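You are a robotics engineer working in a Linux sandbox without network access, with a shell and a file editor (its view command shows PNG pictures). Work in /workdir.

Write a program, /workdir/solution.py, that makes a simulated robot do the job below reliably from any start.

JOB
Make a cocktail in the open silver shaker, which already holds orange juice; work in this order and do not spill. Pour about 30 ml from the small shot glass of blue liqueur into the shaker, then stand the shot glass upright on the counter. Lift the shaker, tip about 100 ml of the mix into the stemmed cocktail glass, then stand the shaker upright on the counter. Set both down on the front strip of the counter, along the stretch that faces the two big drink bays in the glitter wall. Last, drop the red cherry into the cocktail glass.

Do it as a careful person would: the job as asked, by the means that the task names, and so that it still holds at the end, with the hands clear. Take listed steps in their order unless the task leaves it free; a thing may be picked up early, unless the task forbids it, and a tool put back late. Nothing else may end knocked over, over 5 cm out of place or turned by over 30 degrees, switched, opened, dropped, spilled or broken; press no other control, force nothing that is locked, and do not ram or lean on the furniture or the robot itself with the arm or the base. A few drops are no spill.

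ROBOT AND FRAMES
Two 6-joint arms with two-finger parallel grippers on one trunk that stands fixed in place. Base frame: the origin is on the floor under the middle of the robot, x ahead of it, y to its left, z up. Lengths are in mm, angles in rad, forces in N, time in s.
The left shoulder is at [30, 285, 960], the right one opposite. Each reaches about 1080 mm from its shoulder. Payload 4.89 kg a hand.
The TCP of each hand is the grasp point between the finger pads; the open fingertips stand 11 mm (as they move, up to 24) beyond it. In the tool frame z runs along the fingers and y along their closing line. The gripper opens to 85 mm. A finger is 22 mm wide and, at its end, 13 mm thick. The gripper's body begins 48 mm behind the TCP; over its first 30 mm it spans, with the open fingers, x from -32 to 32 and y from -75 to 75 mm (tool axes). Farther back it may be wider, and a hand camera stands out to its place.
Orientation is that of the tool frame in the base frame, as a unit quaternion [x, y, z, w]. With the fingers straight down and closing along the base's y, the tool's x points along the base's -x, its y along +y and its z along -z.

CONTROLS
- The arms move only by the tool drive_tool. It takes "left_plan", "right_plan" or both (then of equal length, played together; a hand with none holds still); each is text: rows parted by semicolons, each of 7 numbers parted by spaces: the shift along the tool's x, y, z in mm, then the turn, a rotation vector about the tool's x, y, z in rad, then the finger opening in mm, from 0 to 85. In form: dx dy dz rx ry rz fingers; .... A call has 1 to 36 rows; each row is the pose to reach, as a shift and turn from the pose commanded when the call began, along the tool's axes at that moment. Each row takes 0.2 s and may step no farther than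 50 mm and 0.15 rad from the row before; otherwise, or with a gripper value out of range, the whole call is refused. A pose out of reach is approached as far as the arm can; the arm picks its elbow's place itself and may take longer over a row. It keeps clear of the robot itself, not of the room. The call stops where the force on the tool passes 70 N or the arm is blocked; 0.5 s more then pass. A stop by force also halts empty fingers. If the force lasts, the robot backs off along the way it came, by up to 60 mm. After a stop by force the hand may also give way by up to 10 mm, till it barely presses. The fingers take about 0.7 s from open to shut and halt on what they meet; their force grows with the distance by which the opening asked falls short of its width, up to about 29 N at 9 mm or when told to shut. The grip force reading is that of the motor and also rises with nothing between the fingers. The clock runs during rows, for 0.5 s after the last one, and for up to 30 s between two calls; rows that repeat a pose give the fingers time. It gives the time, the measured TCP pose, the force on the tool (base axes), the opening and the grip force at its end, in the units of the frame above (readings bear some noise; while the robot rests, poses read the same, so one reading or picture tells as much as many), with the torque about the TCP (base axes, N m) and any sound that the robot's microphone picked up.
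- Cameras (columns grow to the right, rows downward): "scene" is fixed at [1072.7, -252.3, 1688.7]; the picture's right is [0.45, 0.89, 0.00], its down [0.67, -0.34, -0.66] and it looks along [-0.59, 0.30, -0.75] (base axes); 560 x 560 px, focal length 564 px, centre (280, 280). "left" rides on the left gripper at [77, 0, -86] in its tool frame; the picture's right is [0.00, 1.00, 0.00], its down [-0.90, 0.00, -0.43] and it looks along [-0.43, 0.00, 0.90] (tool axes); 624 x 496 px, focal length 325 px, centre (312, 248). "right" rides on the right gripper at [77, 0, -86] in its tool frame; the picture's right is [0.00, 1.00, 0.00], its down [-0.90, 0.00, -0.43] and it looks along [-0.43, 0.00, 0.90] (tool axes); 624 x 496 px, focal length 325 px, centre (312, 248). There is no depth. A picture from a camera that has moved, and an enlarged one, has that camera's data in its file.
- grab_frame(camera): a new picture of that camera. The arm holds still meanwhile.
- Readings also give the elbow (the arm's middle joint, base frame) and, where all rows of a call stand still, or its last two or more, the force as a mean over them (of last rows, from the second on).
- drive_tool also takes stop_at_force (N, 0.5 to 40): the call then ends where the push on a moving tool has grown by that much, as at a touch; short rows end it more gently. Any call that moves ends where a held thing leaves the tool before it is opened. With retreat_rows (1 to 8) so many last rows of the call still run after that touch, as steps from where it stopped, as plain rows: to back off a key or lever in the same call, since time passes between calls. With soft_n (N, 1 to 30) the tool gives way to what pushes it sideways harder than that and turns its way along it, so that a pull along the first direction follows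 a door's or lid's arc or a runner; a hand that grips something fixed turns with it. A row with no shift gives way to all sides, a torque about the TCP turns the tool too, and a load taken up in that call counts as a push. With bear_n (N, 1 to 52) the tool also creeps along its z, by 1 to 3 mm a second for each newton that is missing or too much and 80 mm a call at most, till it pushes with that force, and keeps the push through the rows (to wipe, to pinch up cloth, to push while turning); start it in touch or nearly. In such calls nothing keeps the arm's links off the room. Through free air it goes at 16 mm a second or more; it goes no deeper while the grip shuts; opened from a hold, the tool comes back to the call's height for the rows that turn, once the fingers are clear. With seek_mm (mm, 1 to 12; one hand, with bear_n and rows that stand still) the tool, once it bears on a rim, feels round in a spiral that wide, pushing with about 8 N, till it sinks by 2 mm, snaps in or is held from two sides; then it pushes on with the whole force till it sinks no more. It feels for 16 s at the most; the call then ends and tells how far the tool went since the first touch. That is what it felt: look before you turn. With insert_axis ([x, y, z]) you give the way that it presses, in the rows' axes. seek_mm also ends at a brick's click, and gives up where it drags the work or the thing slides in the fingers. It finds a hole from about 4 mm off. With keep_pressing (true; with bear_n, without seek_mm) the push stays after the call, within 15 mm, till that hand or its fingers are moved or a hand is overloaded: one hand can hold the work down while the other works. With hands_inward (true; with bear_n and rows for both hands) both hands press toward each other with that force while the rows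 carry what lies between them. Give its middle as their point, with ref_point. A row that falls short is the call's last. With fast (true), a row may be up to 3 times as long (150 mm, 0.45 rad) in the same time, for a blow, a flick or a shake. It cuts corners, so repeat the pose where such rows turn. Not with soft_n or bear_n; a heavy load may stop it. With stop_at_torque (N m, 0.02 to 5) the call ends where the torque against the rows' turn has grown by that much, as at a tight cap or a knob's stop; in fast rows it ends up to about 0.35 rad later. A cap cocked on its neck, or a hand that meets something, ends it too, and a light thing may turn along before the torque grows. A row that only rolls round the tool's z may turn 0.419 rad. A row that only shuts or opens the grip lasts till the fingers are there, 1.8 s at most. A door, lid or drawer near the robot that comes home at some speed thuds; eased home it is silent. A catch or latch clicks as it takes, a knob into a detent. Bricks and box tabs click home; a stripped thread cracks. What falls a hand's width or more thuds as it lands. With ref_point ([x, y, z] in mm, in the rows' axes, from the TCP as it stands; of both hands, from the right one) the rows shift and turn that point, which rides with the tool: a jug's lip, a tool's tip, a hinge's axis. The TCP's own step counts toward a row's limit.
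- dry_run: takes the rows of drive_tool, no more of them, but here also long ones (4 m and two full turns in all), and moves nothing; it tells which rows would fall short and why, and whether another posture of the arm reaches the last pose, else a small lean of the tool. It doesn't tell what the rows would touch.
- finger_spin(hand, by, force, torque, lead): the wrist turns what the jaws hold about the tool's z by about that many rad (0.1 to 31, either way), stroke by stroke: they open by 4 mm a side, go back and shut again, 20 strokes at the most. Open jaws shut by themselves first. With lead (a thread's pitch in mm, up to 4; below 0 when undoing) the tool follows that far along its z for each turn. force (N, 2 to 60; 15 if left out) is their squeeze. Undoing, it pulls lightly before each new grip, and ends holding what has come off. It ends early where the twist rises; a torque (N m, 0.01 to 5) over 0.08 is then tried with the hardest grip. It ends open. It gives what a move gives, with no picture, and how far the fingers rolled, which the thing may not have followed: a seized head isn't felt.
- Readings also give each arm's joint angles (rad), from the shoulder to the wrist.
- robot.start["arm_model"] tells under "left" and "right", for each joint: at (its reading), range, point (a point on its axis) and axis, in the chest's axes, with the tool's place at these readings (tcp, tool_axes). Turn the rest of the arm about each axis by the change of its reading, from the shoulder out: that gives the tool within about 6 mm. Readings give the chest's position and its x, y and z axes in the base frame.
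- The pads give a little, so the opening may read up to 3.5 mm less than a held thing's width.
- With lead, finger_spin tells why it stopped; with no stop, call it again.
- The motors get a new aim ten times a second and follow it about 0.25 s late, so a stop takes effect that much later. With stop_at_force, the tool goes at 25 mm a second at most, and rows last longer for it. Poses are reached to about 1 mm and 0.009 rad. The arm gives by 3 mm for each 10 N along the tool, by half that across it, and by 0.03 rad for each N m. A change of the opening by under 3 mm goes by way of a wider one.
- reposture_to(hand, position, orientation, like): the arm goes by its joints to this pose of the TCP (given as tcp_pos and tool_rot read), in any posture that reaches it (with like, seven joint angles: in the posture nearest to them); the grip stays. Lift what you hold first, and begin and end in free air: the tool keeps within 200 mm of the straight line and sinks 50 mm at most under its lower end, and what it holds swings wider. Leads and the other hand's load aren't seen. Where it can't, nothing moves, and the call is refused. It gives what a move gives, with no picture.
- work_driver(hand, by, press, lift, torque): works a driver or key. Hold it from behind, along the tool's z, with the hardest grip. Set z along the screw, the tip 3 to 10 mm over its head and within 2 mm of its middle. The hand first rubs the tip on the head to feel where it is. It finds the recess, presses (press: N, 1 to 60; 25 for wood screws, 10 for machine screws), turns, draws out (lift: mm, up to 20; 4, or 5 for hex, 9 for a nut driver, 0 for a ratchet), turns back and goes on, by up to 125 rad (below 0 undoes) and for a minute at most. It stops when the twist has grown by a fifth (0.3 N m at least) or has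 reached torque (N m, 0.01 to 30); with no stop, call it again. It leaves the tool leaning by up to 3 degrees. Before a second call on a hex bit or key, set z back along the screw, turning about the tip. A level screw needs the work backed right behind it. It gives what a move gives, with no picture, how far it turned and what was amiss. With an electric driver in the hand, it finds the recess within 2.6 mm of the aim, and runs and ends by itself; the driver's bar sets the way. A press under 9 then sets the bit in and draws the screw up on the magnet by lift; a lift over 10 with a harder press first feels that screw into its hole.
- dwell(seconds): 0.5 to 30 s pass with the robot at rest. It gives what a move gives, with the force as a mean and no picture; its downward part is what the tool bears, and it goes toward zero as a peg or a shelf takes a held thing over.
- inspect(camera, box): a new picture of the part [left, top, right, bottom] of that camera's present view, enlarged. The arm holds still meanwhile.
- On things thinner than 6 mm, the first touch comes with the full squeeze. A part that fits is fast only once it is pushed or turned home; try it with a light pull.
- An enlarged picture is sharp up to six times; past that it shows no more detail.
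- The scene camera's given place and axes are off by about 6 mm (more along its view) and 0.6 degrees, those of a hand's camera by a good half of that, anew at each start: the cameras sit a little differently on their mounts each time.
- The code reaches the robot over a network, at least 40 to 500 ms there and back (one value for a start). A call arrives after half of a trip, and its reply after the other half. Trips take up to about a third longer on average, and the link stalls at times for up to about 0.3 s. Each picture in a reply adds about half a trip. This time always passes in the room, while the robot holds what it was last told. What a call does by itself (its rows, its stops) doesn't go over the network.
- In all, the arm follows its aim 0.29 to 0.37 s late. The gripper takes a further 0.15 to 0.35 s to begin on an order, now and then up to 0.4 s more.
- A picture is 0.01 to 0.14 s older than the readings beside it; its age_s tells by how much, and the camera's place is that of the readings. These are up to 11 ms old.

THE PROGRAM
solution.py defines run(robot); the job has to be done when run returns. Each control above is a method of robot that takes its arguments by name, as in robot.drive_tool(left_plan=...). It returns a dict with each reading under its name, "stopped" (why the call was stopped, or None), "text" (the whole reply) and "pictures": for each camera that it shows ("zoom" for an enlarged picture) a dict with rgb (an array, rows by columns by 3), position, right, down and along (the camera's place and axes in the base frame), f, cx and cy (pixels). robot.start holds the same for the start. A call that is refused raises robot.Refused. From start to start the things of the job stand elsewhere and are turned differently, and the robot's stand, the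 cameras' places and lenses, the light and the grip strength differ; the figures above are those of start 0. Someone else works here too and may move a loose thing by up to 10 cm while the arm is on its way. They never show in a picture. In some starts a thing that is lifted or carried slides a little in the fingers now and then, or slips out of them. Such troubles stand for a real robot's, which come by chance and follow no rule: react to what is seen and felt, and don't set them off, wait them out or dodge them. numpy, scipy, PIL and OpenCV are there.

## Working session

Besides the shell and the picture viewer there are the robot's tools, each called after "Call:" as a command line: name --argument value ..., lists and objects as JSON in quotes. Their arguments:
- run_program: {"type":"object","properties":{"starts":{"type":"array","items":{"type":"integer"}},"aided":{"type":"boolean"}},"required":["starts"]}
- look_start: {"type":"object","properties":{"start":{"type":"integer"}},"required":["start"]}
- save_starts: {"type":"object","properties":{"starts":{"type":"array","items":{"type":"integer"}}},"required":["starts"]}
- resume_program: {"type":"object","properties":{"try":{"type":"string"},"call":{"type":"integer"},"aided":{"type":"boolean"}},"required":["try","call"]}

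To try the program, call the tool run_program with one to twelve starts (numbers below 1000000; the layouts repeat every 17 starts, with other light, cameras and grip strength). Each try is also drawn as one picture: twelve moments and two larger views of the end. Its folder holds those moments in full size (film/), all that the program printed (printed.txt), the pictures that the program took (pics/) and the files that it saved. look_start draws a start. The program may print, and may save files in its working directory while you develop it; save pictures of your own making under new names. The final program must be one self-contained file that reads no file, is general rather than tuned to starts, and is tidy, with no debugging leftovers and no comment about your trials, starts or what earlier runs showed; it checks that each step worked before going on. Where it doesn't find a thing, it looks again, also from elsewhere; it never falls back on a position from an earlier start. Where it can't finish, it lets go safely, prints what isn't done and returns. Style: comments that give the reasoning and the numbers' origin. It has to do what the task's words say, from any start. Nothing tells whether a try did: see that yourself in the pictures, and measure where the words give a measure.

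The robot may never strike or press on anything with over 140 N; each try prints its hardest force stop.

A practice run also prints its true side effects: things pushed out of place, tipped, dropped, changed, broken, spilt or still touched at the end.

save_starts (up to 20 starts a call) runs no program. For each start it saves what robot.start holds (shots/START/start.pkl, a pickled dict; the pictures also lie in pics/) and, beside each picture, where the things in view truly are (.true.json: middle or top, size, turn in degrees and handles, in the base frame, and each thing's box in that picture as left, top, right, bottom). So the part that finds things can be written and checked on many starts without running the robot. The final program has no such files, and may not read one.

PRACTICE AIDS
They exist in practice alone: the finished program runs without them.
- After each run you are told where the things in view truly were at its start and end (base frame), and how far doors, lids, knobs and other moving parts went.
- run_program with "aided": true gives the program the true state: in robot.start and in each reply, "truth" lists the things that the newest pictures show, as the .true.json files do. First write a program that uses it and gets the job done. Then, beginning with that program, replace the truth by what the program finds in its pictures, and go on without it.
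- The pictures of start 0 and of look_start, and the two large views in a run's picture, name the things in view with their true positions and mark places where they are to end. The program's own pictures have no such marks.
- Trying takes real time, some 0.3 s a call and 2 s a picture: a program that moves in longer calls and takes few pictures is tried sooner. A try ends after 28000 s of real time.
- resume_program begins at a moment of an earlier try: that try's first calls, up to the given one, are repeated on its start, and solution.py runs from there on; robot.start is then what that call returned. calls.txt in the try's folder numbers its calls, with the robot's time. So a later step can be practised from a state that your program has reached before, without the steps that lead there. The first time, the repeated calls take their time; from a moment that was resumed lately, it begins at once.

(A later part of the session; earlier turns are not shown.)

```bash
cd /workdir && sed -n 1,380p dev/p4_job.py
```

```text
# ------------------------------------------------------------------- the arms

class Upset(Exception):
    """Something went otherwise than planned; the step can be taken up again."""


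def eased(leg, step, swing):
    """The rows of a leg, starting and ending at rest, at most step mm and swing rad apart."""
    move, length, angle = leg
    count = max(2, math.ceil(1.5 * max(length / step, angle / swing)))
    return [move(t * t * (3 - 2 * t)) for t in np.arange(1, count + 1) / count]


def drift(a, b):
    """How far the foot or the top of a held thing lies apart in two of its poses."""
    return max(np.linalg.norm(a.offset - b.offset + z * (a.rot - b.rot)[:, 2]) for z in (0, height(a.kind)))


class Arm:
    """One arm: where it is told to be, what it holds, and what its camera sees."""

    def __init__(self, job, side):
        self.job, self.side = job, side
        self.asked = self.width = OPEN  # the fingers' opening, as asked for and as last read
        self.mount = np.zeros(3)  # how far the camera sits from its given place
        # How the held thing sits in the hand: as planned with, as grasped, and as last seen.
        self.load = self.grasped = self.seen = None
        self.aim = self.measured

    def read(self, name):
        return self.job.readings[f"{self.side}_{name}"]

    @property
    def measured(self):
        return Pose(np.array(self.read("tcp_pos")), Rotation.from_quat(self.read("tool_rot")).as_matrix())

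    @property
    def setup(self):
        return Setup(self.side, self.read("joint angles")[5] < 0, self.read("gripper_width"), self.load)

    @property
    def other(self):
        return self.job.arms["right" if self.side == "left" else "left"]

    @property
    def balls(self):
        return arm_balls(self.setup, self.aim)

    @property
    def azimuth(self):
        """Where the fingers point, seen from above, as the held thing's own x axis tells."""
        x = self.aim.R @ self.load.rot[:, 0]
        return math.atan2(x[1], x[0])

    def rows(self, poses):
        p, rot = self.aim
        return ";".join(" ".join(f"{v:.5f}" for v in (
            *(rot.T @ (pose.p - p)), *Rotation.from_matrix(rot.T @ pose.R).as_rotvec(), self.asked))
            for pose in poses)

    def arrive(self, goal):
        """Note where a call ended; True if that is at its goal.

        Rows count from the pose last commanded, which is not reported, so the goal and the
        reading are blended. The reading is off by about 1 mm at random; the goal by up to
        0.009 rad times the way gone, so after a long way the reading counts for more.
        """
        way = np.linalg.norm(goal.p - self.aim.p)
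        move, length, angle = between(goal, self.measured)
        there = length < 5 + 0.01 * way and angle < 0.035
        self.aim = Pose(move(min(0.3 + way / 700, 0.9)).p, move(0.3).R) if there else self.measured
        return there

    def follow(self, poses, **options):
        """Drive through rows; returns why it stopped, if a stop was asked for."""
        for k in range(0, len(poses), 36):
            rows = poses[k:k + 36]
            reply = self.job.call("drive_tool", **{f"{self.side}_plan": self.rows(rows)}, **options)
            there = self.arrive(rows[-1])
            if reply["stopped"]:
                self.aim = self.measured
            self.check_load()
            if reply["stopped"] and options:
                return reply["stopped"]
            if reply["stopped"] or not there:
                raise Upset(f"the {self.side} arm fell short: {reply['stopped']}")
        return None

    def check_load(self):
        """Tell by the fingers' opening whether the held thing is gone, or has slid far.

        The fingers press on, so they shut past a thing's least width once it is gone. The
        shaker widens by 1 mm in 8.5, so it pushes them apart as it slides down; its facets
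        alone change the opening by up to 1.4 mm.
        """
        width, before = self.read("gripper_width"), self.width
        self.width = width
        if self.load and self.load.kind == SHAKER and width - before > 2.2:
            self.load = self.load._replace(offset=self.load.offset - 8.5 * (width - before - 0.5) * self.load.rot[:, 2])
        if self.load and width < 2 * radius(self.load.kind, 0) - 4.5:
            kind, foot = self.load.kind, self.aim.p + self.aim.R @ self.load.offset
            self.load, self.job.bar.things[kind] = None, foot[:2]
            self.fingers(OPEN)
            self.straight(shifted(self.aim, 60 * UP))
            raise Upset(f"the {kind} slipped out")

    def travel(self, legs, step=None):
        """Drive along legs, ending each call at rest.

        With a vessel the peak is 130 mm/s; starting and stopping then tips the
        liquid by under 6 degrees, and the full shot glass has 16 to spare.
        """
        gentle = self.load is not None and self.load.kind != CHERRY
        step, swing = step or (26 if gentle else 45), 0.11 if gentle else 0.14
        call = []
        for move, length, angle in legs:
            pieces = math.ceil(len(eased((move, length, angle), step, swing)) / 35)
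            for k in range(pieces):
                rows = eased((lambda t: move((k + t) / pieces), length / pieces, angle / pieces), step, swing)
                if len(call) + len(rows) > 36:
                    self.follow(call)
                    call = []
                call += rows
        self.follow(call)

    def straight(self, *stops, step=None):
        self.travel([between(a, b) for a, b in zip((self.aim, *stops), stops)], step)

    def feel(self, goal, force=2.5):
        """Move straight to a pose, slowly; False if the hand touched something on the way."""
        return not self.follow(eased(between(self.aim, goal), 8, 0.1), stop_at_force=force)

    def way_to(self, goal):
        return self.job.bar.route(self.setup, self.aim, goal, self.other.balls)

    def go(self, goal):
        """Move to a pose round whatever is in the way, sending the other arm off if it is."""
        legs = self.way_to(goal)
        if legs is None and not self.other.parked:
            self.other.park()
            legs = self.way_to(goal)
        if legs is None:
            raise Upset(f"no free way for the {self.side} arm")
        self.travel(legs)

    @property
    def parked(self):
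        return np.linalg.norm(self.aim.p - park_pose(self.setup).p) < 20

    def park(self):
        """Go to the parking place; the other arm may have to go to its own first."""
        for arm in (self, self.other, self):
            if not self.parked and not arm.parked:
                arm.travel(arm.way_to(park_pose(arm.setup)) or [])
        if not self.parked:
            raise Upset(f"no free way back for the {self.side} arm")

    def posture(self, flipped):
        """Turn the wrist over, at the parking place: the tool swings up to 200 mm wide."""
        if self.setup.flipped == flipped:
            return
        self.park()
        goal = park_pose(self.setup._replace(flipped=flipped))
        joints = np.insert(solve_arm(self.side, flipped, goal)[0], 2, 0.0)
        self.job.call("reposture_to", hand=self.side, position=goal.p.tolist(),
                      orientation=Rotation.from_matrix(goal.R).as_quat().tolist(), like=joints.tolist())
        if not self.arrive(goal) or self.setup.flipped != flipped:
            raise Upset(f"the {self.side} wrist did not turn over")

    def fingers(self, opening):
        self.asked = opening
        self.follow([self.aim] * 5)

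    def view_of(self, picture):
        """A picture just taken by this hand, with the mount's error taken out and the hand masked."""
        p, rot = self.measured
        view = View(picture, rot @ self.mount)
        for part in hand_parts(round(self.read("gripper_width")))[:8]:
            view.hide(p + (part + 1.5 * np.sign(part - part.mean(axis=0))) @ rot.T)
        view.hide(p + lattice((-32, 16), (-42, 42), (-80, -48)) @ rot.T)  # the palm is chamfered
        return view

    def see_load(self, view):
        """Bring up to date how the held vessel sits in the hand.

        The light shot glass may creep round the pads' top edges, 23 mm over the TCP, and
        each degree of that changes the pour by 0.6 ml. The shaker hangs straight, but its
        fit wavers by up to 3 mm, so only more than that is believed.
        """
        (p, rot), load, shot = self.measured, self.load, self.load.kind == SHOT
        fit = fit_held(view, load.kind, p + rot @ load.offset, rot @ load.rot,
                       p + (23 if shot else 0) * rot @ load.rot[:, 2], shot and load is not self.grasped)
        self.seen = fit and Load(load.kind, rot.T @ (fit[0] - p), rot.T @ fit[1])
        if self.seen and (shot or drift(self.seen, load) > 4.5):
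            self.load = self.seen

    def look(self):
        """A picture from this hand; it also tells whether a held vessel has slid."""
        view = self.view_of(self.job.call("grab_frame", camera=self.side)["pictures"][self.side])
        if self.load and self.load.kind != CHERRY:
            self.see_load(view)
        if self.load:
            view.hide(load_points(self.load, self.measured))
        return view

    @property
    def loose(self):
        """Whether the held thing has slid too far to be used so."""
        return drift(self.load, self.grasped) > 14

    def need_firm_hold(self):
        if self.loose:
            raise Upset(f"the {self.load.kind} slid in the fingers")

    def look_closely(self, point, half):
        """An enlarged picture reaching half mm to each side of a point."""
        p, rot = self.measured
        x, y, z = rot.T @ (point - p) - CAMERA
        sine, cosine = math.sin(CAMERA_LEAN), math.cos(CAMERA_LEAN)
        lens = self.job.robot.start["pictures"][self.side]
        scale = lens["f"] / (cosine * z - sine * x)
        u, v, k = lens["cx"] + scale * y, lens["cy"] - scale * (cosine * x + sine * z), scale * half
        rows, columns = lens["rgb"].shape[:2]
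        box = np.clip([u - k, v - 0.8 * k, u + k, v + 0.8 * k], 0, [columns, rows, columns, rows])
        reply = self.job.call("inspect", camera=self.side, box=[int(b) for b in box])
        return self.view_of(reply["pictures"]["zoom"])


# -------------------------------------------------------------------- the job

# Places from which both hands look over the counter: (x, y, z, pitch) left and right.
# From the last the right camera looks level, at the wall. The second tour is
# for what the first did not show.
TOURS = [[((590, 380, 1230, 75), (590, -340, 1230, 75)),
          ((750, 170, 1190, 80), (750, -150, 1190, 80)),
          ((590, 170, 1230, 75), (620, -170, 1230, 28))],
         [((520, 200, 1260, 82), (520, -120, 1260, 82)),
          ((740, 480, 1200, 75), (740, -420, 1200, 75)),
          ((660, 300, 1230, 70), (600, -20, 1200, 32))]]


class Job:
    def __init__(self, robot):
        self.robot, self.readings = robot, dict(robot.start)
        self.arms = {side: Arm(self, side) for side in ("left", "right")}
        self.bar = None
        self.shot_had = None  # ml in the shot glass before pouring
        self.poured = {SHOT: 0.0, SHAKER: 0.0}
        self.wet_tilt = 0.0  # how far the shaker has been tilted with the drink running
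        self.enough = set()  # the vessels that have been poured from as asked
        self.missed = {}  # kind -> the place at which a very near look did not show it

    def call(self, name, **arguments):
        reply = getattr(self.robot, name)(**arguments)
        self.readings.update(reply)
        return reply

    def holder(self, kind):
        return next((arm for arm in self.arms.values() if arm.load and arm.load.kind == kind), None)

    # ---- finding things

    def move_both(self, goals):
        legs = [between(arm.aim, goal) for arm, goal in zip(self.arms.values(), goals)]
        pace = max(leg[1] for leg in legs), max(leg[2] for leg in legs)
        plans = {f"{side}_plan": arm.rows(eased((leg[0], *pace), 45, 0.14))
                 for (side, arm), leg in zip(self.arms.items(), legs)}
        self.call("drive_tool", **plans)
        for arm, goal in zip(self.arms.values(), goals):
            arm.arrive(goal)

    def survey(self):
        """Look the counter over with both hands, calibrate their cameras and map what is there."""
        arms = list(self.arms.values())
        shots = {arm: [(arm.view_of(self.robot.start["pictures"][arm.side]), arm.measured)] for arm in arms}
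        edge = bays = None
        for tour in TOURS:
            for stop in tour:
                self.move_both([Pose(np.array(s[:3], float), tool_rot(0, rad(s[3]), False)) for s in stop])
                for arm in arms:
                    shots[arm].append((arm.look(), arm.measured))
            wall = shots[self.arms["right"]].pop()[0]
            for arm in arms:
                error = mount_error([view for view, _ in shots[arm][::-1]], *shots[arm][-1][1])
                arm.mount = arm.mount + error
                for view, pose in shots[arm]:
                    view.position += pose.R @ error
            views = [view for arm in arms for view, _ in shots[arm]]
            edge, bays = front_edge(views) or edge, bays or bay_stretch(wall)
            if edge is None or bays is None:
                continue
            self.bar = Bar(edge, bays)
            for kind in (SHOT, SHAKER, GLASS, CHERRY):
                xy = find(views, kind, self.bar.low, self.bar.high)
                if xy is not None:
                    self.bar.things[kind] = xy
            if len(self.bar.things) == 4:
                break
        if self.bar is None:
            raise GiveUp("the counter's edge or the drink bays were not found")
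        self.bar.map_clutter(views)
        self.move_both([park_pose(arm.setup) for arm in arms])

    def sight(self, view, kind):
        """Where one near picture shows a thing, or None; things get moved by up to 100 mm."""
        was = self.bar.things[kind]
        return find([view], kind, was - 130, was + 130, was, self.bar.rims(kind))

    def spot(self, view, kind):
        """Bring a thing's place up to date from one near picture; whether it was about there.

        If it does not show at all, it is searched for.
        """
        was, xy = self.bar.things[kind], self.sight(view, kind)
        if xy is None:
            self.search(kind)
            return False
        there = bool(np.linalg.norm(xy - was) < 10)
        self.bar.things[kind] = was + view.across(kind, xy, was)[:2] if there else xy
        return there

    def still_there(self, arm, kind):
        """A last look from very near: the thing's place, or None if it has gone from there.

        The hand hides and shades much of it. So if a look from farther off has meanwhile
        shown it at the same place, missing it once more counts for nothing.
        """
        view, was = arm.look(), self.bar.things[kind]
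        xy = self.sight(view, kind)
        if xy is not None and np.linalg.norm(xy - was) < 20 and np.linalg.norm(view.across(kind, xy, was)) < 8:
            return xy
        if kind in self.missed and np.linalg.norm(self.missed.pop(kind) - was) < 10:
            return was
        self.missed[kind], self.bar.things[kind] = was, was if xy is None else xy
        return None

    def search(self, kind):
        """Look for a thing from above with a free hand: round its last place, then all along."""
        bar = self.bar
        rounds = [([np.array([x, y]) for y in (450, 200, -50, -300) for x in bar.edge + np.array([100, 280])],
                   bar.low, bar.high)]
        if kind in bar.things:
            was = bar.things[kind]
            rounds.insert(0, ([was + d for d in ((20, 0), (-40, 90), (-40, -90))], was - 200, was + 200))
        for places, low, high in rounds:
            views = []
            for xy in places:
                free = sorted((arm for arm in self.arms.values() if not arm.load),
                              key=lambda arm: (arm.side == "left") != (xy[1] > 0))
                for arm, elevation in [(a, e) for a in free for e in (65, 52, 40)]:
                    pose = camera_pose(at(xy, 60), bearing(arm.side, xy), rad(elevation), 400, arm.setup.flipped)
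                    if bar.room(arm.setup, [pose], (), self.rivals()[arm.side]) > 20:
                        arm.other.park()
                        arm.go(pose)
                        views.append(arm.look())
                        break
            xy = find(views, kind, low, high, None, bar.rims(kind)) if views else None
            if xy is not None:
                bar.things[kind] = xy
                return
        raise GiveUp(f"the {kind} is not to be seen standing on the counter")

    # ---- taking and setting down

    def rivals(self):
        """For each arm, the other one as it stands when parked."""
        return {side: arm_balls(arm.other.setup, park_pose(arm.other.setup)) for side, arm in self.arms.items()}

    def close_in(self, arm, kind, way):
        """Bring the open fingers round a thing, looking again on the way; back out if it has gone.

        The last leg ends at a touch. It takes 1.2 N to tip the shaker.
        """
        look, near, hold = way
        arm.straight(near, step=22)
        xy = self.still_there(arm, kind)
        if xy is not None:
            if not arm.feel(hold, 1.2 if kind == SHAKER else 2.5):
                self.bar.failed.append(hold)
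                xy = None
```

```bash
cd /workdir && sed -n 380,700p dev/p4_job.py; cat dev/tail.py; cat runs/021_start220/log.txt | head -80; ls runs/021_start220
```

```text
                xy = None
            elif kind != SHAKER:  # from level with its rim the shaker's place cannot be told
                xy = self.still_there(arm, kind)
        if xy is None:
            arm.straight(near, look, step=22)
            return False
        off = np.append(xy - self.bar.things[kind], 0)
        if kind == SHOT and np.linalg.norm(off) > 2:  # from so near its outline is good to 1 mm
            arm.straight(shifted(hold, off), step=14)
        return True

    def take(self, kind):
        """Grasp a thing and lift it off the counter; returns the arm."""
        arm = self.holder(kind)
        if arm and not arm.loose:
            return arm
        if arm:
            self.stand(arm)
        for needed in (kind, SHAKER, GLASS):  # the tall ones must be known, to keep off them
            if needed not in self.bar.things:
                self.search(needed)
        for _ in range(5):
            grasp, was = self.bar.best_grasp(kind, self.rivals()), self.bar.things[kind]
            if grasp is None:
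                raise GiveUp(f"no hand can get at the {kind}")
            arm = self.arms[grasp.setup.side]
            arm.other.park()
            arm.asked = grasp.setup.opening
            arm.posture(grasp.setup.flipped)
            if arm.way_to(grasp.way[0]) is None:
                self.bar.failed.append(grasp.way[2])
                continue
            arm.go(grasp.way[0])
            if self.spot(arm.look(), kind):
                way = [shifted(pose, np.append(self.bar.things[kind] - was, 0)) for pose in grasp.way]
                if self.close_in(arm, kind, way):
                    break
        else:
            raise Upset(f"the fingers did not get round the {kind}")
        # 29 N for the vessels; for the cherry 6 mm short of its width, some 18 N.
        arm.fingers(14.0 if kind == CHERRY else 0.0)
        width = 2 * radius(kind, (arm.aim.p[2] - COUNTER) + (12 if kind == SHOT else 0))
        if not width - 4.5 < arm.read("gripper_width") < width + 5.5:
            arm.fingers(grasp.setup.opening)
            arm.straight(way[1], way[0], step=22)
            raise Upset(f"the fingers did not shut on the {kind}")
        arm.load = arm.grasped = grasp.load
        del self.bar.things[kind]
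        arm.straight(shifted(arm.aim, grasp.lift), step=14)
        arm.look()
        if arm.loose:
            self.lower(arm)
            raise Upset(f"the {kind} slid in the fingers")
        return arm

    def stand(self, arm):
        """Stand the held vessel on the strip, let go and draw back."""
        kind = arm.load.kind
        arm.other.park()
        pose = self.bar.best_stand(arm.setup, arm.aim.p[:2], arm.azimuth, self.rivals()[arm.side])
        if pose is None:
            raise GiveUp(f"there is no free spot for the {kind}")
        arm.go(shifted(pose, 60 * UP))
        arm.look()
        self.lower(arm)

    def lower(self, arm):
        """Put the held vessel straight down, upright, feeling for the counter; let go and draw back."""
        kind, foot = arm.load.kind, arm.aim.p + arm.aim.R @ arm.load.offset
        pose, usual = (holding_at(load, at(foot, 0), turn(arm.azimuth * UP)) for load in (arm.load, arm.grasped))
        over, under = max(foot[2] - COUNTER, 6), max(pose.p[2] - usual.p[2], 0) + 12
        arm.straight(shifted(pose, over * UP), step=14)
        if not arm.follow([shifted(pose, z * UP) for z in np.arange(over - 3, -under, -3)], stop_at_force=2.5):
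            raise Upset(f"the {kind} did not meet the counter")
        self.bar.things[kind] = (arm.aim.p + arm.aim.R @ arm.load.offset)[:2]
        arm.load = None
        arm.fingers(OPEN)
        high = arm.aim.p[2] - usual.p[2]
        if kind == SHAKER and high > 6:  # near its mouth the open fingers would drag it along
            arm.straight(shifted(arm.aim, -high * UP), step=14)
        back = shifted(arm.aim, -75 * arm.aim.R[:, 2])
        arm.straight(back, *([shifted(back, 105 * UP)] if kind == SHAKER else []), step=25)

    def see_standing(self, kind, arm):
        """Whether a vessel stands upright on the strip: its rim is level and at its height."""
        if arm:
            self.spot(arm.look(), kind)
        else:
            self.search(kind)
        return self.bar.on_strip(self.bar.things[kind])

    def serve(self, kind, pour):
        """Pour from a vessel, unless that is done, and stand it on the strip."""
        if kind not in self.enough:
            pour(self.take(kind))
            self.enough.add(kind)
        arm = self.holder(kind)
        if arm:
            self.stand(arm)
        if not self.see_standing(kind, arm):
            self.take(kind)
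            raise Upset(f"the {kind} is not on the strip")

    # ---- pouring

    def tip(self, arm, pour, start, end, rate, hold=0):
        """Tilt at rate rad a second, easing off at the end, then stay for hold rows."""
        count = max(2, math.ceil(1.25 * abs(end - start) / (0.2 * rate)))
        share = np.interp(np.arange(count + 1) / count, (0, 0.1, 0.75, 0.9, 1), (0, 0.06, 0.86, 0.975, 1))
        load = arm.grasped if arm.loose else arm.load  # after a long slide the hand keeps to its known way
        first, *poses = self.bar.pour_poses(load, pour, list(start + share * (end - start)) + [end] * hold)
        _, length, angle = between(arm.aim, first)
        if length > 3 or angle > 0.03:  # the vessel has slid, and is brought back over the mouth
            arm.straight(first, step=16)
        arm.follow(poses)

    def shot_ml(self, arm):
        """What the held shot glass holds; the level is read again from higher up if it is unclear."""
        for _ in range(3):
            view, (p, rot) = arm.look(), arm.measured
            level = arm.seen and shot_level(view, p + rot @ arm.seen.offset, rot @ arm.seen.rot)
            if level:
                return upright_ml(HOLLOW[SHOT], level)
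            arm.straight(shifted(arm.aim, 25 * UP), step=16)
        raise Upset("no liqueur is to be seen in the shot glass")

    def over_shaker(self, arm):
        """Bring the shot glass over the shaker, by way of 60 mm higher, where the camera sees the whole rim."""
        for _ in range(5):
            merit, pour = self.bar.best_pour(arm.setup, self.rivals()[arm.side], arm.azimuth)
            if merit < -15:
                self.stand(arm)
                raise Upset("this grasp leaves no room to pour from the shot glass")
            arm.other.park()
            arm.go(shifted(self.bar.pour_poses(arm.load, pour, [0.0])[0], 60 * UP))
            if not self.spot(arm.look(), SHAKER):
                continue
            arm.need_firm_hold()
            low = self.bar.pour_poses(arm.load, pour, [0.0])[0]
            if arm.feel(low) and self.still_there(arm, SHAKER) is not None and not arm.loose:
                return pour
            arm.straight(shifted(low, 60 * UP), step=16)
        raise Upset("the shaker does not stay put")

    def pour_shot(self, arm):
        """Tilt until just the rest stays in the glass, and check by the level that is left."""
        has = self.shot_ml(arm)
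        if self.shot_had is None and has < SHOT_ML + 5:
            raise Upset("the level in the shot glass is unclear")
        self.shot_had = self.shot_had or has
        rest = self.shot_had - SHOT_ML - 1  # the syrupy liqueur leaves its last ml very slowly
        for _ in range(3):
            if self.shot_had - has > SHOT_ML - 3.5:  # the level is read to about 1.5 ml
                break
            pour, tilt = self.over_shaker(arm), min(tilt_keeping(SHOT, rest), SHOT_TILT_MOST)
            self.tip(arm, pour, 0.0, tilt, rad(14), hold=10)
            self.tip(arm, pour, tilt, 0.0, rad(25), hold=5)  # the last drops fall from its foot
            arm.straight(shifted(arm.aim, 40 * UP), step=16)
            has = self.shot_ml(arm)
            rest -= 0.5 * (SHOT_ML - (self.shot_had - has))  # the rest of a shortfall is the slow flow's
        self.poured[SHOT] = self.shot_had - has
        if self.poured[SHOT] < SHOT_ML - 7:
            raise Upset("too little liqueur ran out")

    def plan_drink(self, arm):
        """The way to pour from the shaker, and the other hand's post for watching it."""
        plans = []
        for roll in (90, -90):
            merit, pour = self.bar.best_pour(arm.setup, self.rivals()[arm.side], arm.azimuth, [roll])
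            if merit > -15:
                view, post = self.bar.best_watch(arm.other.setup, arm.setup, pour)
                plans += [(merit + view, pour, post)] if post else []
        if not plans:
            self.stand(arm)
            raise Upset("this grasp leaves no room to pour from the shaker and watch it")
        return max(plans, key=lambda plan: plan[0])[1:]

    def view_glass(self, watcher):
        return watcher.look_closely(at(self.bar.things[GLASS], height(GLASS) - 10), 130)

    def read_glass(self, watcher):
        """The ml in the cocktail glass, 0 if none shows; None if the glass is not in its place."""
        view = self.view_glass(watcher)
        xy = self.sight(view, GLASS)
        if xy is None or np.linalg.norm(xy - self.bar.things[GLASS]) > 14:
            return None
        level = bowl_level(view, xy)
        return upright_ml(BOWL, level) if level else 0.0

    def over_glass(self, arm):
        """Set the other hand to watch the cocktail glass, and bring the shaker, upright, beside it."""
        watcher = arm.other
        for _ in range(5):
            pour, post = self.plan_drink(arm)
            watcher.go(post)
            if self.spot(self.view_glass(watcher), GLASS):
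                arm.go(self.bar.pour_poses(arm.load, pour, [0.0])[0])
                watcher.go(post)  # it may have had to make way
                arm.look()
                arm.need_firm_hold()
                if not arm.parked:
                    return pour
        raise Upset("the cocktail glass does not stay put")

    def pour_drink(self, arm):
        """Tilt in steps, each worth less than what is still missing, reading the level after each."""
        pour, tilt, portion = self.over_glass(arm), TILT_CLEAR, 0.0
        self.tip(arm, pour, 0.0, tilt, rad(22))
        for _ in range(14):
            arm.look()
            ml = self.read_glass(arm.other)
            if ml is None or arm.loose:
                break
            # Once the drink has shown, it cannot vanish: an unclear level is reckoned instead.
            self.poured[SHAKER] = ml or (self.poured[SHAKER] and self.poured[SHAKER] + portion)
            missing = DRINK_ML - self.poured[SHAKER]
            if missing < 7 or tilt >= SHAKER_TILT_MOST:  # some 4 ml follow while it tips back
                break
            # Until the drink shows, the lip may be dry or just wetted: go on by 70 ml. From then
            # on the shaker gives what its shape says, but the stream lags by up to 12 ml.
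            portion = max(missing - 12, 2.5) if self.poured[SHAKER] else 70
            aim = tilt_keeping(SHAKER, kept_ml(SHAKER, max(tilt, self.wet_tilt)) - portion)
            aim, flows = min(aim, SHAKER_TILT_MOST), aim > rad(68)
            self.tip(arm, pour, tilt, aim, rad(3.5 if flows else 9), hold=8 if flows else 2)
            tilt, self.wet_tilt = aim, aim if self.poured[SHAKER] else 0.0
        self.tip(arm, pour, tilt, TILT_CLEAR, rad(18), hold=4)
        self.tip(arm, pour, TILT_CLEAR, 0.0, rad(22))
        self.poured[SHAKER] = self.read_glass(arm.other) or self.poured[SHAKER]
        if self.poured[SHAKER] < DRINK_ML - 10:
            raise Upset("the pour had to be broken off")

    # ---- the cherry

    def cherry_over_glass(self):
        things = self.bar.things
        return CHERRY in things and np.linalg.norm(things[CHERRY] - things[GLASS]) < 30

    def drop_cherry(self, arm):
        for _ in range(5):
            merit, drop = self.bar.best_drop(arm.setup, self.rivals()[arm.side])
            if merit < -15:
                raise GiveUp("the cocktail glass is out of reach")
            was = self.bar.things[GLASS]
            arm.other.park()
            arm.go(shifted(drop, 70 * UP))  # from here the camera sees the rim beyond the tips
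            if not self.spot(arm.look(), GLASS):
                continue
            drop = shifted(drop, np.append(self.bar.things[GLASS] - was, 0))
            if arm.feel(drop) and self.still_there(arm, GLASS) is not None:
                break
            arm.straight(shifted(drop, 70 * UP), step=16)
        else:
            raise Upset("the cocktail glass does not stay put")
        arm.load, self.bar.things[CHERRY] = None, self.bar.things[GLASS]
        arm.fingers(36.0)
        arm.straight(shifted(arm.aim, 90 * UP), step=25)

    def garnish(self):
        """Let the cherry go just over the drink. It sinks out of sight, so the check is
        that the glass is still under the hand and no cherry lies round it."""
        if not self.cherry_over_glass():
            self.drop_cherry(self.take(CHERRY))
        xy = self.bar.things[GLASS]
        arm = min(self.arms.values(), key=lambda arm: np.linalg.norm(arm.aim.p[:2] - xy))
        view = arm.look()
        stray = find([view], CHERRY, xy - 200, xy + 200)
        if stray is not None and np.linalg.norm(stray - view.on_level(view.project(at(xy, 117)), 9.5)[:2]) > 70:
            self.bar.things[CHERRY] = stray
            raise Upset("the cherry fell beside the glass")
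        self.spot(view, GLASS)

    # ---- the whole

    def attempt(self, step):
        """Do a step, taking it up again after a slip, a missed grasp or a stop."""
        for _ in range(8):
            try:
                return step()
            except (Upset, self.robot.Refused) as upset:
                print(f"Trying again: {upset}.")
        raise GiveUp("it went wrong eight times")

    def wind_up(self):
        """Put down what is held, and take the hands away."""
        for arm in self.arms.values():
            try:
                if arm.load:
                    self.stand(arm)
                arm.park()
            except (GiveUp, Upset, self.robot.Refused) as trouble:
                print(f"The {arm.side} hand could not be cleared: {trouble}.")


def run(robot):
    job = Job(robot)
    steps = [("looking over the counter", job.survey),
             ("pouring the liqueur and standing the shot glass", lambda: job.serve(SHOT, job.pour_shot)),
             ("pouring the drink and standing the shaker", lambda: job.serve(SHAKER, job.pour_drink)),
             ("dropping in the cherry", job.garnish)]
    for k, (_, step) in enumerate(steps):
        try:
            job.attempt(step)
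        except GiveUp as reason:
            print(f"Not done, because {reason}: " + "; ".join(name for name, _ in steps[k:]) + ".")
            break
    if job.bar:
        job.wind_up()
    print(f"Poured {job.poured[SHOT]:.0f} ml of liqueur and {job.poured[SHAKER]:.0f} ml of the mix.")


# ---- development log (not part of the final program)
import pickle, time, sys
_LOG, _N = open("log.txt", "w"), [0]
def _log(*a): print(*a, file=_LOG, flush=True)
def _r(x, n=1): return np.round(np.asarray(x, float), n).tolist()
_call = Job.call
_NAMES = {SHOT: "shot glass", SHAKER: "cocktail shaker", GLASS: "cocktail glass", CHERRY: "cocktail cherry"}
_TRUTH = {}
def _logged(self, name, **kw):
    reply = _call(self, name, **kw); _N[0] += 1
    f, who = sys._getframe(1), []
    while f and f.f_code.co_name != "attempt": who.append(f.f_code.co_name); f = f.f_back
    who = [w for w in who if w[0] not in "<_"][::-1]
    side = kw.get("camera") or kw.get("hand") or ("left" if "left_plan" in kw else "right")
    extra = ""
    if "pictures" in reply and reply["pictures"]:
        for t in reply.get("truth") or []:
            for k, n in _NAMES.items():
                if t["name"] == n:
                    if k in _TRUTH and not self.holder(k) and np.linalg.norm(np.subtract(t["centre"], _TRUTH[k]["centre"])) > 2.5 and not _TRUTH[k].get("held"):
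                        extra += f" MOVED {k} {_TRUTH[k]['centre']}->{t['centre']}"
                    _TRUTH[k] = dict(t, held=bool(self.holder(k)))
                    a = self.holder(k)
                    if a:
                        p, R = a.measured
                        c = p + R @ (a.load.offset + a.load.rot[:, 2] * height(k) / 2)
                        ax = (R @ a.load.rot)
                        if np.linalg.norm(t['centre'] - c) > 4 or abs(t['tilt'] - math.degrees(math.acos(min(1, ax[2, 2])))) > 3 and k != CHERRY: extra += f" HELD {k} err {_r(ax.T @ (t['centre'] - c))} tilt {t['tilt']} vs {math.degrees(math.acos(min(1, ax[2, 2]))):.0f}"
        pic = list(reply["pictures"].values())[0]
        pickle.dump(dict(pic=pic, side=side, who=who, truth=reply.get("truth"), read={k: v for k, v in self.readings.items() if k not in ("pictures", "arm_model", "truth")},
                         mounts={s: a.mount for s, a in self.arms.items()}, loads={s: a.load and tuple(a.load) for s, a in self.arms.items()},
                         things=dict(self.bar.things) if self.bar else None), open(f"v{_N[0]:03d}.pkl", "wb"))
    a = self.arms.get(side)
    if name == "drive_tool" and self.bar:
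        g = ball_gap(*(arm_balls(b.setup, b.measured) for b in self.arms.values()))
        if g < 40: extra += f" ARMGAP {g:.0f}"
        if "short" in reply["text"] or "clear of" in reply["text"]: extra += " # " + reply["text"][:200].replace("\n", " ")
    _log(_N[0], self.readings["clock"], f"[{time.time() - _T0:.0f}]", name[:5], side[0], "/".join(who[1:] if who[:1] == ["serve"] else who), a and _r(a.measured.p, 0), a and a.read("gripper_width"), reply["stopped"] or "", reply.get("sound") or "", extra,
         *[l for l in reply["text"].split("\n") if "heard" in l or "sound" in l or "thud" in l])
    return reply
Job.call = _logged
def _trace(cls, name, show):
    old = getattr(cls, name)
    def new(self, *a, **k):
        t = time.process_time(); out = old(self, *a, **k); txt = show(self, out, *a)
        if not isinstance(txt, str): _log("   #", name, txt, f"cpu {time.process_time() - t:.1f}")
        return out
    setattr(cls, name, new)
_trace(Job, "spot", lambda s, o, v, k: (k, o, _r(s.bar.things[k] - _TRUTH[k]["centre"][:2]) if k in _TRUTH else _r(s.bar.things[k])))
_trace(Job, "shot_ml", lambda s, o, a: round(o, 1))
_trace(Job, "read_glass", lambda s, o, a: o and round(o, 1))
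_trace(Job, "plan_drink", lambda s, o, a: (_r(np.degrees(o[0][:2]), 0), o[0][2]))
_trace(Job, "search", lambda s, o, k: (k, _r(s.bar.things[k])))
_trace(Job, "sight", lambda s, o, v, k: (k, o is not None and _r(o - s.bar.things[k])) if sys._getframe(2).f_code.co_name == "still_there" else "")
_trace(Job, "survey", lambda s, o: (s.bar.edge, _r(s.bar.bays), len(s.bar.others), [_r(v - _TRUTH[k]['centre'][:2], 0) if k in _TRUTH else _r(v, 0) for k, v in s.bar.things.items()]))
_trace(Job, "tip", lambda s, o, a, p, x, y, *r: _r(np.degrees(y)))
_trace(Bar, "best_grasp", lambda s, o, k, r: o and (k, o.setup.side, _r(o.way[2].p, 0), _r(o.way[2].R[:, 2], 2), round(s.grasp_merit(o, r[o.setup.side]), 1)))
_trace(Arm, "look", lambda s, o: (s.seen is not None, _r(drift(s.load, s.grasped))) if s.load and s.load.kind != CHERRY and (s.seen is None or s.seen is s.load and drift(s.load, s.grasped) > 4.5) else "")
_T0 = time.time()
1 3.3 [4] drive l new/survey/move_both [590.0, 380.0, 1229.0] 85.2   
2 3.3 [6] grab_ l new/survey/new/look [590.0, 380.0, 1229.0] 85.2   
3 3.3 [8] grab_ r new/survey/new/look [590.0, -341.0, 1230.0] 85.1   
4 6.7 [10] drive l new/survey/move_both [750.0, 170.0, 1191.0] 85.2   
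5 6.7 [13] grab_ l new/survey/new/look [750.0, 170.0, 1191.0] 85.2   
6 6.7 [16] grab_ r new/survey/new/look [750.0, -149.0, 1191.0] 85.1   
7 10.2 [18] drive l new/survey/move_both [590.0, 170.0, 1230.0] 85.2   
8 10.2 [21] grab_ l new/survey/new/look [590.0, 170.0, 1230.0] 85.2   
9 10.2 [24] grab_ r new/survey/new/look [619.0, -169.0, 1228.0] 85.1   
10 20.5 [57] drive l new/survey/move_both [449.0, 429.0, 1212.0] 85.2   
   # survey (574.0, [-335.0, 1075.0], 4, [[793.0, 226.0], [703.0, -6.0], [789.0, -130.0], [643.0, -362.0]]) cpu 6.9
   # best_grasp ('shot glass', 'left', [793.0, 226.0, 853.0], [0.5, -0.04, -0.87], 20.0) cpu 0.3
11 24.9 [62] drive l take/go/travel/follow [753.0, 232.0, 928.0] 85.2   
12 24.9 [64] grab_ l take/new/look [753.0, 232.0, 928.0] 85.2   
   # spot ('shot glass', True, [793.3, 225.5]) cpu 0.4
13 27.0 [66] drive l take/close_in/straight/travel/follow [768.0, 228.0, 895.0] 85.2   
14 27.0 [69] grab_ l take/close_in/still_there/new/look [768.0, 228.0, 895.0] 85.2   
   # sight ('shot glass', [-0.7, 0.8]) cpu 0.3
15 30.9 [73] drive l take/close_in/feel/follow [794.0, 225.0, 854.0] 85.2   
16 30.9 [75] grab_ l take/close_in/still_there/new/look [794.0, 225.0, 854.0] 85.2   
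   # sight ('shot glass', [-0.7, 0.8]) cpu 0.3
17 34.0 [84] drive l take/fingers/follow [794.0, 225.0, 854.0] 47.4   
18 35.8 [90] drive l take/straight/travel/follow [794.0, 226.0, 894.0] 47.4   
19 35.8 [93] grab_ l take/new/look [794.0, 226.0, 894.0] 47.4   
20 35.8 [102] grab_ l pour_shot/new/shot_ml/new/look [794.0, 226.0, 894.0] 47.4   
   # shot_ml 39.7 cpu 2.3
21 47.5 [138] drive l pour_shot/over_shaker/go/travel/follow [697.0, -11.0, 1083.0] 47.4   
22 47.5 [144] grab_ l pour_shot/over_shaker/new/look [697.0, -11.0, 1083.0] 47.4   
   # spot ('shaker', True, [702.7, -5.5]) cpu 0.1
23 53.6 [174] drive l pour_shot/over_shaker/feel/follow [696.0, -16.0, 1026.0] 47.4   
24 53.6 [181] grab_ l pour_shot/over_shaker/still_there/new/look [696.0, -16.0, 1026.0] 47.4   
   # sight ('shaker', [-1.0, -0.4]) cpu 0.1
25 64.3 [323] drive l pour_shot/new/tip/follow [690.0, -22.0, 1023.0] 47.4   
26 65.7 [333] drive l pour_shot/new/tip/follow [690.0, -21.0, 1023.0] 47.4   
   # tip 64.1 cpu 0.1
27 70.9 [356] drive l pour_shot/new/tip/follow [696.0, -13.0, 1026.0] 47.4   
   # tip 0.0 cpu 0.0
28 72.5 [361] drive l pour_shot/straight/travel/follow [696.0, -13.0, 1065.0] 47.4   
29 72.5 [364] grab_ l pour_shot/new/shot_ml/new/look [696.0, -13.0, 1065.0] 47.4   
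   # look (True, 5.1) cpu 1.5
   # shot_ml 11.9 cpu 1.5
30 81.7 [386] drive l stand/go/travel/follow [693.0, 224.0, 914.0] 47.4   
31 81.7 [391] grab_ l stand/new/look [693.0, 224.0, 914.0] 47.4   
   # look (True, 5.1) cpu 1.6
32 84.8 [398] drive l stand/lower/straight/travel/follow [694.0, 224.0, 914.0] 47.4   
33 90.0 [408] drive l stand/lower/follow [693.0, 225.0, 853.0] 47.4 stopped in row 22 (left hand): the force on the tool changed by as much as was asked; the commanded pose now lies on the row's line, as far along as the tool got  
34 92.5 [413] drive l stand/lower/fingers/follow [692.0, 224.0, 853.0] 84.8   
35 94.3 [416] drive l stand/lower/straight/travel/follow [675.0, 200.0, 924.0] 84.8   
36 94.3 [418] grab_ l see_standing/new/look [675.0, 200.0, 924.0] 84.8   
   # spot ('shot glass', True, [693.8, 225.9]) cpu 0.4
   # best_grasp ('shaker', 'left', [703.0, -5.0, 912.0], [0.92, -0.4, 0.0], 20.0) cpu 0.5
37 99.4 [426] drive l take/posture/park/travel/follow [450.0, 431.0, 1209.0] 84.8   
38 103.7 [432] repos l take/posture [520.0, 344.0, 1150.0] 84.8   
39 107.2 [437] drive l take/go/travel/follow [638.0, 20.0, 1005.0] 84.8   
40 107.2 [441] grab_ l take/new/look [638.0, 20.0, 1005.0] 84.8   
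   # spot ('shaker', True, [701.9, -4.9]) cpu 0.1
41 109.2 [444] drive l take/close_in/straight/travel/follow [650.0, 20.0, 956.0] 84.8   
42 109.2 [447] grab_ l take/close_in/still_there/new/look [650.0, 20.0, 956.0] 84.8   
   # sight ('shaker', [-3.8, 1.5]) cpu 0.1
43 113.9 [455] drive l take/close_in/feel/follow [701.0, -4.0, 911.0] 84.8   
44 116.1 [459] drive l take/fingers/follow [701.0, -4.0, 911.0] 73.6   
45 118.0 [463] drive l take/straight/travel/follow [702.0, -3.0, 951.0] 73.6   
46 118.0 [466] grab_ l take/new/look [702.0, -3.0, 951.0] 73.6   
   # plan_drink ([-29.0, -90.0], 0.0) cpu 0.5
47 124.1 [480] drive r pour_drink/over_glass/go/travel/follow [654.0, -159.0, 1114.0] 85.1   
48 124.1 [484] inspe r pour_drink/over_glass/view_glass/look_closely [654.0, -159.0, 1114.0] 85.1   
   # spot ('cocktail glass', True, [789.2, -128.7]) cpu 0.1
49 131.1 [499] drive l pour_drink/over_glass/go/travel/follow [601.0, 346.0, 1121.0] 73.0   
50 137.3 [512] drive l pour_drink/over_glass/go/travel/follow [839.0, -39.0, 1079.0] 73.1   
51 138.5 [515] drive r pour_drink/over_glass/go/travel/follow [653.0, -158.0, 1116.0] 85.1   
52 138.5 [519] grab_ l pour_drink/over_glass/new/look [839.0, -38.0, 1079.0] 73.1   
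53 144.9 [533] drive l pour_drink/new/tip/follow [840.0, -35.0, 1011.0] 73.1   
   # tip 55.0 cpu 0.0
54 144.9 [536] grab_ l pour_drink/new/look [840.0, -35.0, 1011.0] 73.1   
55 144.9 [544] inspe r pour_drink/new/read_glass/view_glass/look_closely [653.0, -158.0, 1116.0] 85.1   
   # read_glass 0.0 cpu 0.2
56 149.9 [551] drive l pour_drink/new/tip/follow [839.0, -36.0, 1008.0] 73.1   
   # tip 62.0 cpu 0.0
57 149.9 [554] grab_ l pour_drink/new/look [839.0, -36.0, 1008.0] 73.1   
58 149.9 [563] inspe r pour_drink/new/read_glass/view_glass/look_closely [653.0, -158.0, 1116.0] 85.1   
calls.txt
film
film.png
log.txt
pics
printed.txt
solution.py
v002.pkl
v003.pkl
v005.pkl
v006.pkl
v008.pkl
v009.pkl
v012.pkl
v014.pkl
v016.pkl
v019.pkl
v020.pkl
v022.pkl
v024.pkl
v029.pkl
v031.pkl
v036.pkl
v040.pkl
v042.pkl
v046.pkl
v048.pkl
v052.pkl
v054.pkl
v055.pkl
v057.pkl
v058.pkl
v060.pkl
v061.pkl
v064.pkl
v065.pkl
v067.pkl
v068.pkl
v070.pkl
v071.pkl
v073.pkl
v074.pkl
v077.pkl
v078.pkl
v081.pkl
v084.pkl
v089.pkl
v092.pkl
v094.pkl
v096.pkl
v099.pkl
v101.pkl
v103.pkl
v106.pkl
```

```bash
cd /workdir && cat dev/lib.py; sed -n 80,140p runs/021_start220/log.txt | cut -c1-150; cat dev/ed.py; ls dev
```

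```text
import sys,glob,pickle,time,json,os
exec(open('/workdir/dev/p1_head.py').read()+open('/workdir/dev/p2_see.py').read()+open('/workdir/dev/p3_plan.py').read()+open('/workdir/dev/p4_job.py').read())
np.set_printoptions(precision=1,suppress=True,linewidth=170)
L=lambda f:pickle.load(open(f,'rb'))
NAMES = {SHOT: "shot glass", SHAKER: "cocktail shaker", GLASS: "cocktail glass", CHERRY: "cocktail cherry"}
def armof(d,side=None):
    side=side or d['side']
    j=type('J',(),{})(); j.readings=d['read']; a=Arm(j,side); a.mount=d['mounts'][side]; a.load=d['loads'][side] and Load(*d['loads'][side]); return a
def tru(d,k): return next((t for t in d['truth'] or [] if t['name']==NAMES[k]),None)
def draw(view,pts,col=(0,255,0),img=None):
    img=np.clip(view.rgb,0,255).astype(np.uint8) if img is None else img
    for u in view.project(pts): cv2.circle(img,(int(u[0]),int(u[1])),1,col,-1)
    return img
def sheet(imgs,cols,sc=1,out='/workdir/pics/m.png'):
    imgs=[cv2.resize(i,None,fx=sc,fy=sc,interpolation=cv2.INTER_AREA if sc<1 else cv2.INTER_CUBIC) for i in imgs]
    h=max(i.shape[0] for i in imgs); w=max(i.shape[1] for i in imgs); M=np.zeros((h*((len(imgs)+cols-1)//cols),w*cols,3),np.uint8)
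    for k,i in enumerate(imgs): M[k//cols*h:k//cols*h+i.shape[0],k%cols*w:k%cols*w+i.shape[1]]=i
    cv2.imwrite(out,M[...,::-1])
58 149.9 [563] inspe r pour_drink/new/read_glass/view_glass/look_closely [653.0, -158.0, 1116.0] 85.1   
   # read_glass 0.0 cpu 0.2
59 154.7 [584] drive l pour_drink/new/tip/follow [838.0, -41.0, 1006.0] 73.1   
   # tip 67.1 cpu 0.0
60 154.7 [588] grab_ l pour_drink/new/look [838.0, -41.0, 1006.0] 73.1   
   # look (True, 10.2) cpu 1.3
61 154.7 [605] inspe r pour_drink/new/read_glass/view_glass/look_closely [653.0, -158.0, 1116.0] 85.1   
   # read_glass 0.0 cpu 0.2
62 158.0 [623] drive l pour_drink/new/tip/straight/travel/follow [839.0, -45.0, 1008.0] 73.1   
63 162.0 [668] drive l pour_drink/new/tip/follow [836.0, -49.0, 1007.0] 73.1   
   # tip 71.5 cpu 0.0
64 162.0 [672] grab_ l pour_drink/new/look [836.0, -49.0, 1007.0] 73.1   
65 162.0 [681] inspe r pour_drink/new/read_glass/view_glass/look_closely [653.0, -158.0, 1116.0] 85.1   
   # read_glass 0.0 cpu 0.2
66 168.9 [760] drive l pour_drink/new/tip/follow [836.0, -52.0, 1009.0] 72.7   
   # tip 76.0 cpu 0.1
67 168.9 [771] grab_ l pour_drink/new/look [836.0, -52.0, 1009.0] 72.7   
68 168.9 [827] inspe r pour_drink/new/read_glass/view_glass/look_closely [653.0, -158.0, 1116.0] 85.1   
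   # read_glass 21.7 cpu 0.2
69 176.0 [943] drive l pour_drink/new/tip/follow [833.0, -56.0, 1013.0] 72.7   
   # tip 81.1 cpu 0.1
70 176.0 [952] grab_ l pour_drink/new/look [833.0, -56.0, 1013.0] 72.7   
71 176.0 [994] inspe r pour_drink/new/read_glass/view_glass/look_closely [653.0, -158.0, 1116.0] 85.1   
   # read_glass 89.4 cpu 0.2
72 180.9 [1060] drive l pour_drink/new/tip/follow [833.0, -55.0, 1013.0] 72.7   
   # tip 81.3 cpu 0.0
73 180.9 [1069] grab_ l pour_drink/new/look [833.0, -55.0, 1013.0] 72.7   
   # look (True, 10.4) cpu 1.9
74 180.9 [1108] inspe r pour_drink/new/read_glass/view_glass/look_closely [653.0, -158.0, 1116.0] 85.1   
   # read_glass 92.4 cpu 0.2
75 184.7 [1126] drive l pour_drink/new/tip/straight/travel/follow [835.0, -53.0, 1014.0] 72.7   
76 187.5 [1169] drive l pour_drink/new/tip/follow [835.0, -53.0, 1014.0] 72.7   
   # tip 81.5 cpu 0.0
77 187.5 [1174] grab_ l pour_drink/new/look [835.0, -53.0, 1014.0] 72.7   
78 187.5 [1195] inspe r pour_drink/new/read_glass/view_glass/look_closely [653.0, -158.0, 1116.0] 85.1   
   # read_glass 122.5 cpu 0.2
79 193.5 [1214] drive l pour_drink/new/tip/follow [844.0, -35.0, 1014.0] 72.4   
   # tip 55.0 cpu 0.0
80 197.5 [1224] drive l pour_drink/new/tip/follow [843.0, -38.0, 1078.0] 72.4   
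   # tip 0.0 cpu 0.0
81 197.5 [1226] inspe r pour_drink/new/read_glass/view_glass/look_closely [653.0, -158.0, 1116.0] 85.1   
   # read_glass 124.2 cpu 0.1
82 201.2 [1233] drive r stand/park/travel/follow [449.0, -428.0, 1210.0] 85.1   
83 205.4 [1240] drive l stand/go/travel/follow [796.0, 100.0, 973.0] 72.4   
84 205.4 [1243] grab_ l stand/new/look [796.0, 100.0, 973.0] 72.4   
   # look (True, 11.7) cpu 2.0
85 208.9 [1249] drive l stand/lower/straight/travel/follow [798.0, 102.0, 972.0] 72.4   
86 214.3 [1257] drive l stand/lower/follow [797.0, 102.0, 908.0] 72.4 stopped in row 24 (left hand): the force on the tool changed by as much as was a
87 216.5 [1260] drive l stand/lower/fingers/follow [797.0, 102.0, 908.0] 84.9   
88 219.8 [1264] drive l stand/lower/straight/travel/follow [725.0, 120.0, 1020.0] 84.9   
89 219.8 [1266] grab_ l see_standing/new/look [725.0, 120.0, 1020.0] 84.9   
   # spot ('shaker', True, [792.0, 101.3]) cpu 0.1
   # best_grasp ('cherry', 'right', [643.0, -362.0, 846.0], [0.0, -0.0, -1.0], 16.1) cpu 0.5
90 224.0 [1271] drive l garnish/take/park/travel/follow [518.0, 344.0, 1148.0] 84.9   
91 228.0 [1276] drive r garnish/take/go/travel/follow [644.0, -361.0, 931.0] 48.3   
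92 228.0 [1278] grab_ r garnish/take/new/look [644.0, -361.0, 931.0] 48.3   
   # spot ('cherry', True, [640.0, -362.8]) cpu 0.0
93 230.1 [1280] drive r garnish/take/close_in/straight/travel/follow [639.0, -363.0, 876.0] 48.3   
94 230.1 [1282] grab_ r garnish/take/close_in/still_there/new/look [639.0, -363.0, 876.0] 48.3   
   # sight ('cherry', [-0.0, 0.1]) cpu 0.0
95 232.7 [1284] drive r garnish/take/close_in/feel/follow [640.0, -363.0, 845.0] 47.7   
def sub(f,a,b):
    f='/workdir/dev/'+f; s=open(f).read(); assert s.count(a)==1,(f,a,s.count(a)); open(f,'w').write(s.replace(a,b))
def span(f,a,b,new):
    f='/workdir/dev/'+f; s=open(f).read(); i=s.index(a); j=s.index(b,i); open(f,'w').write(s[:i]+new+s[j:])
base.py
build.sh
clean.py
ed.py
lg.sh
lib.py
mont.py
p1_head.py
p2_see.py
p3_plan.py
p4_job.py
rect.py
sim.py
t_bay.py
t_close.py
t_close2.py
t_col.py
t_h.py
t_held.py
t_held2.py
t_lev.py
t_plan.py
t_reg.py
t_rim.py
t_sc.py
t_see.py
t_show.py
t_spot.py
t_sur.py
t_sw.py
t_w.py
t_x.py
t_y.py
t_z.py
tail.py
```

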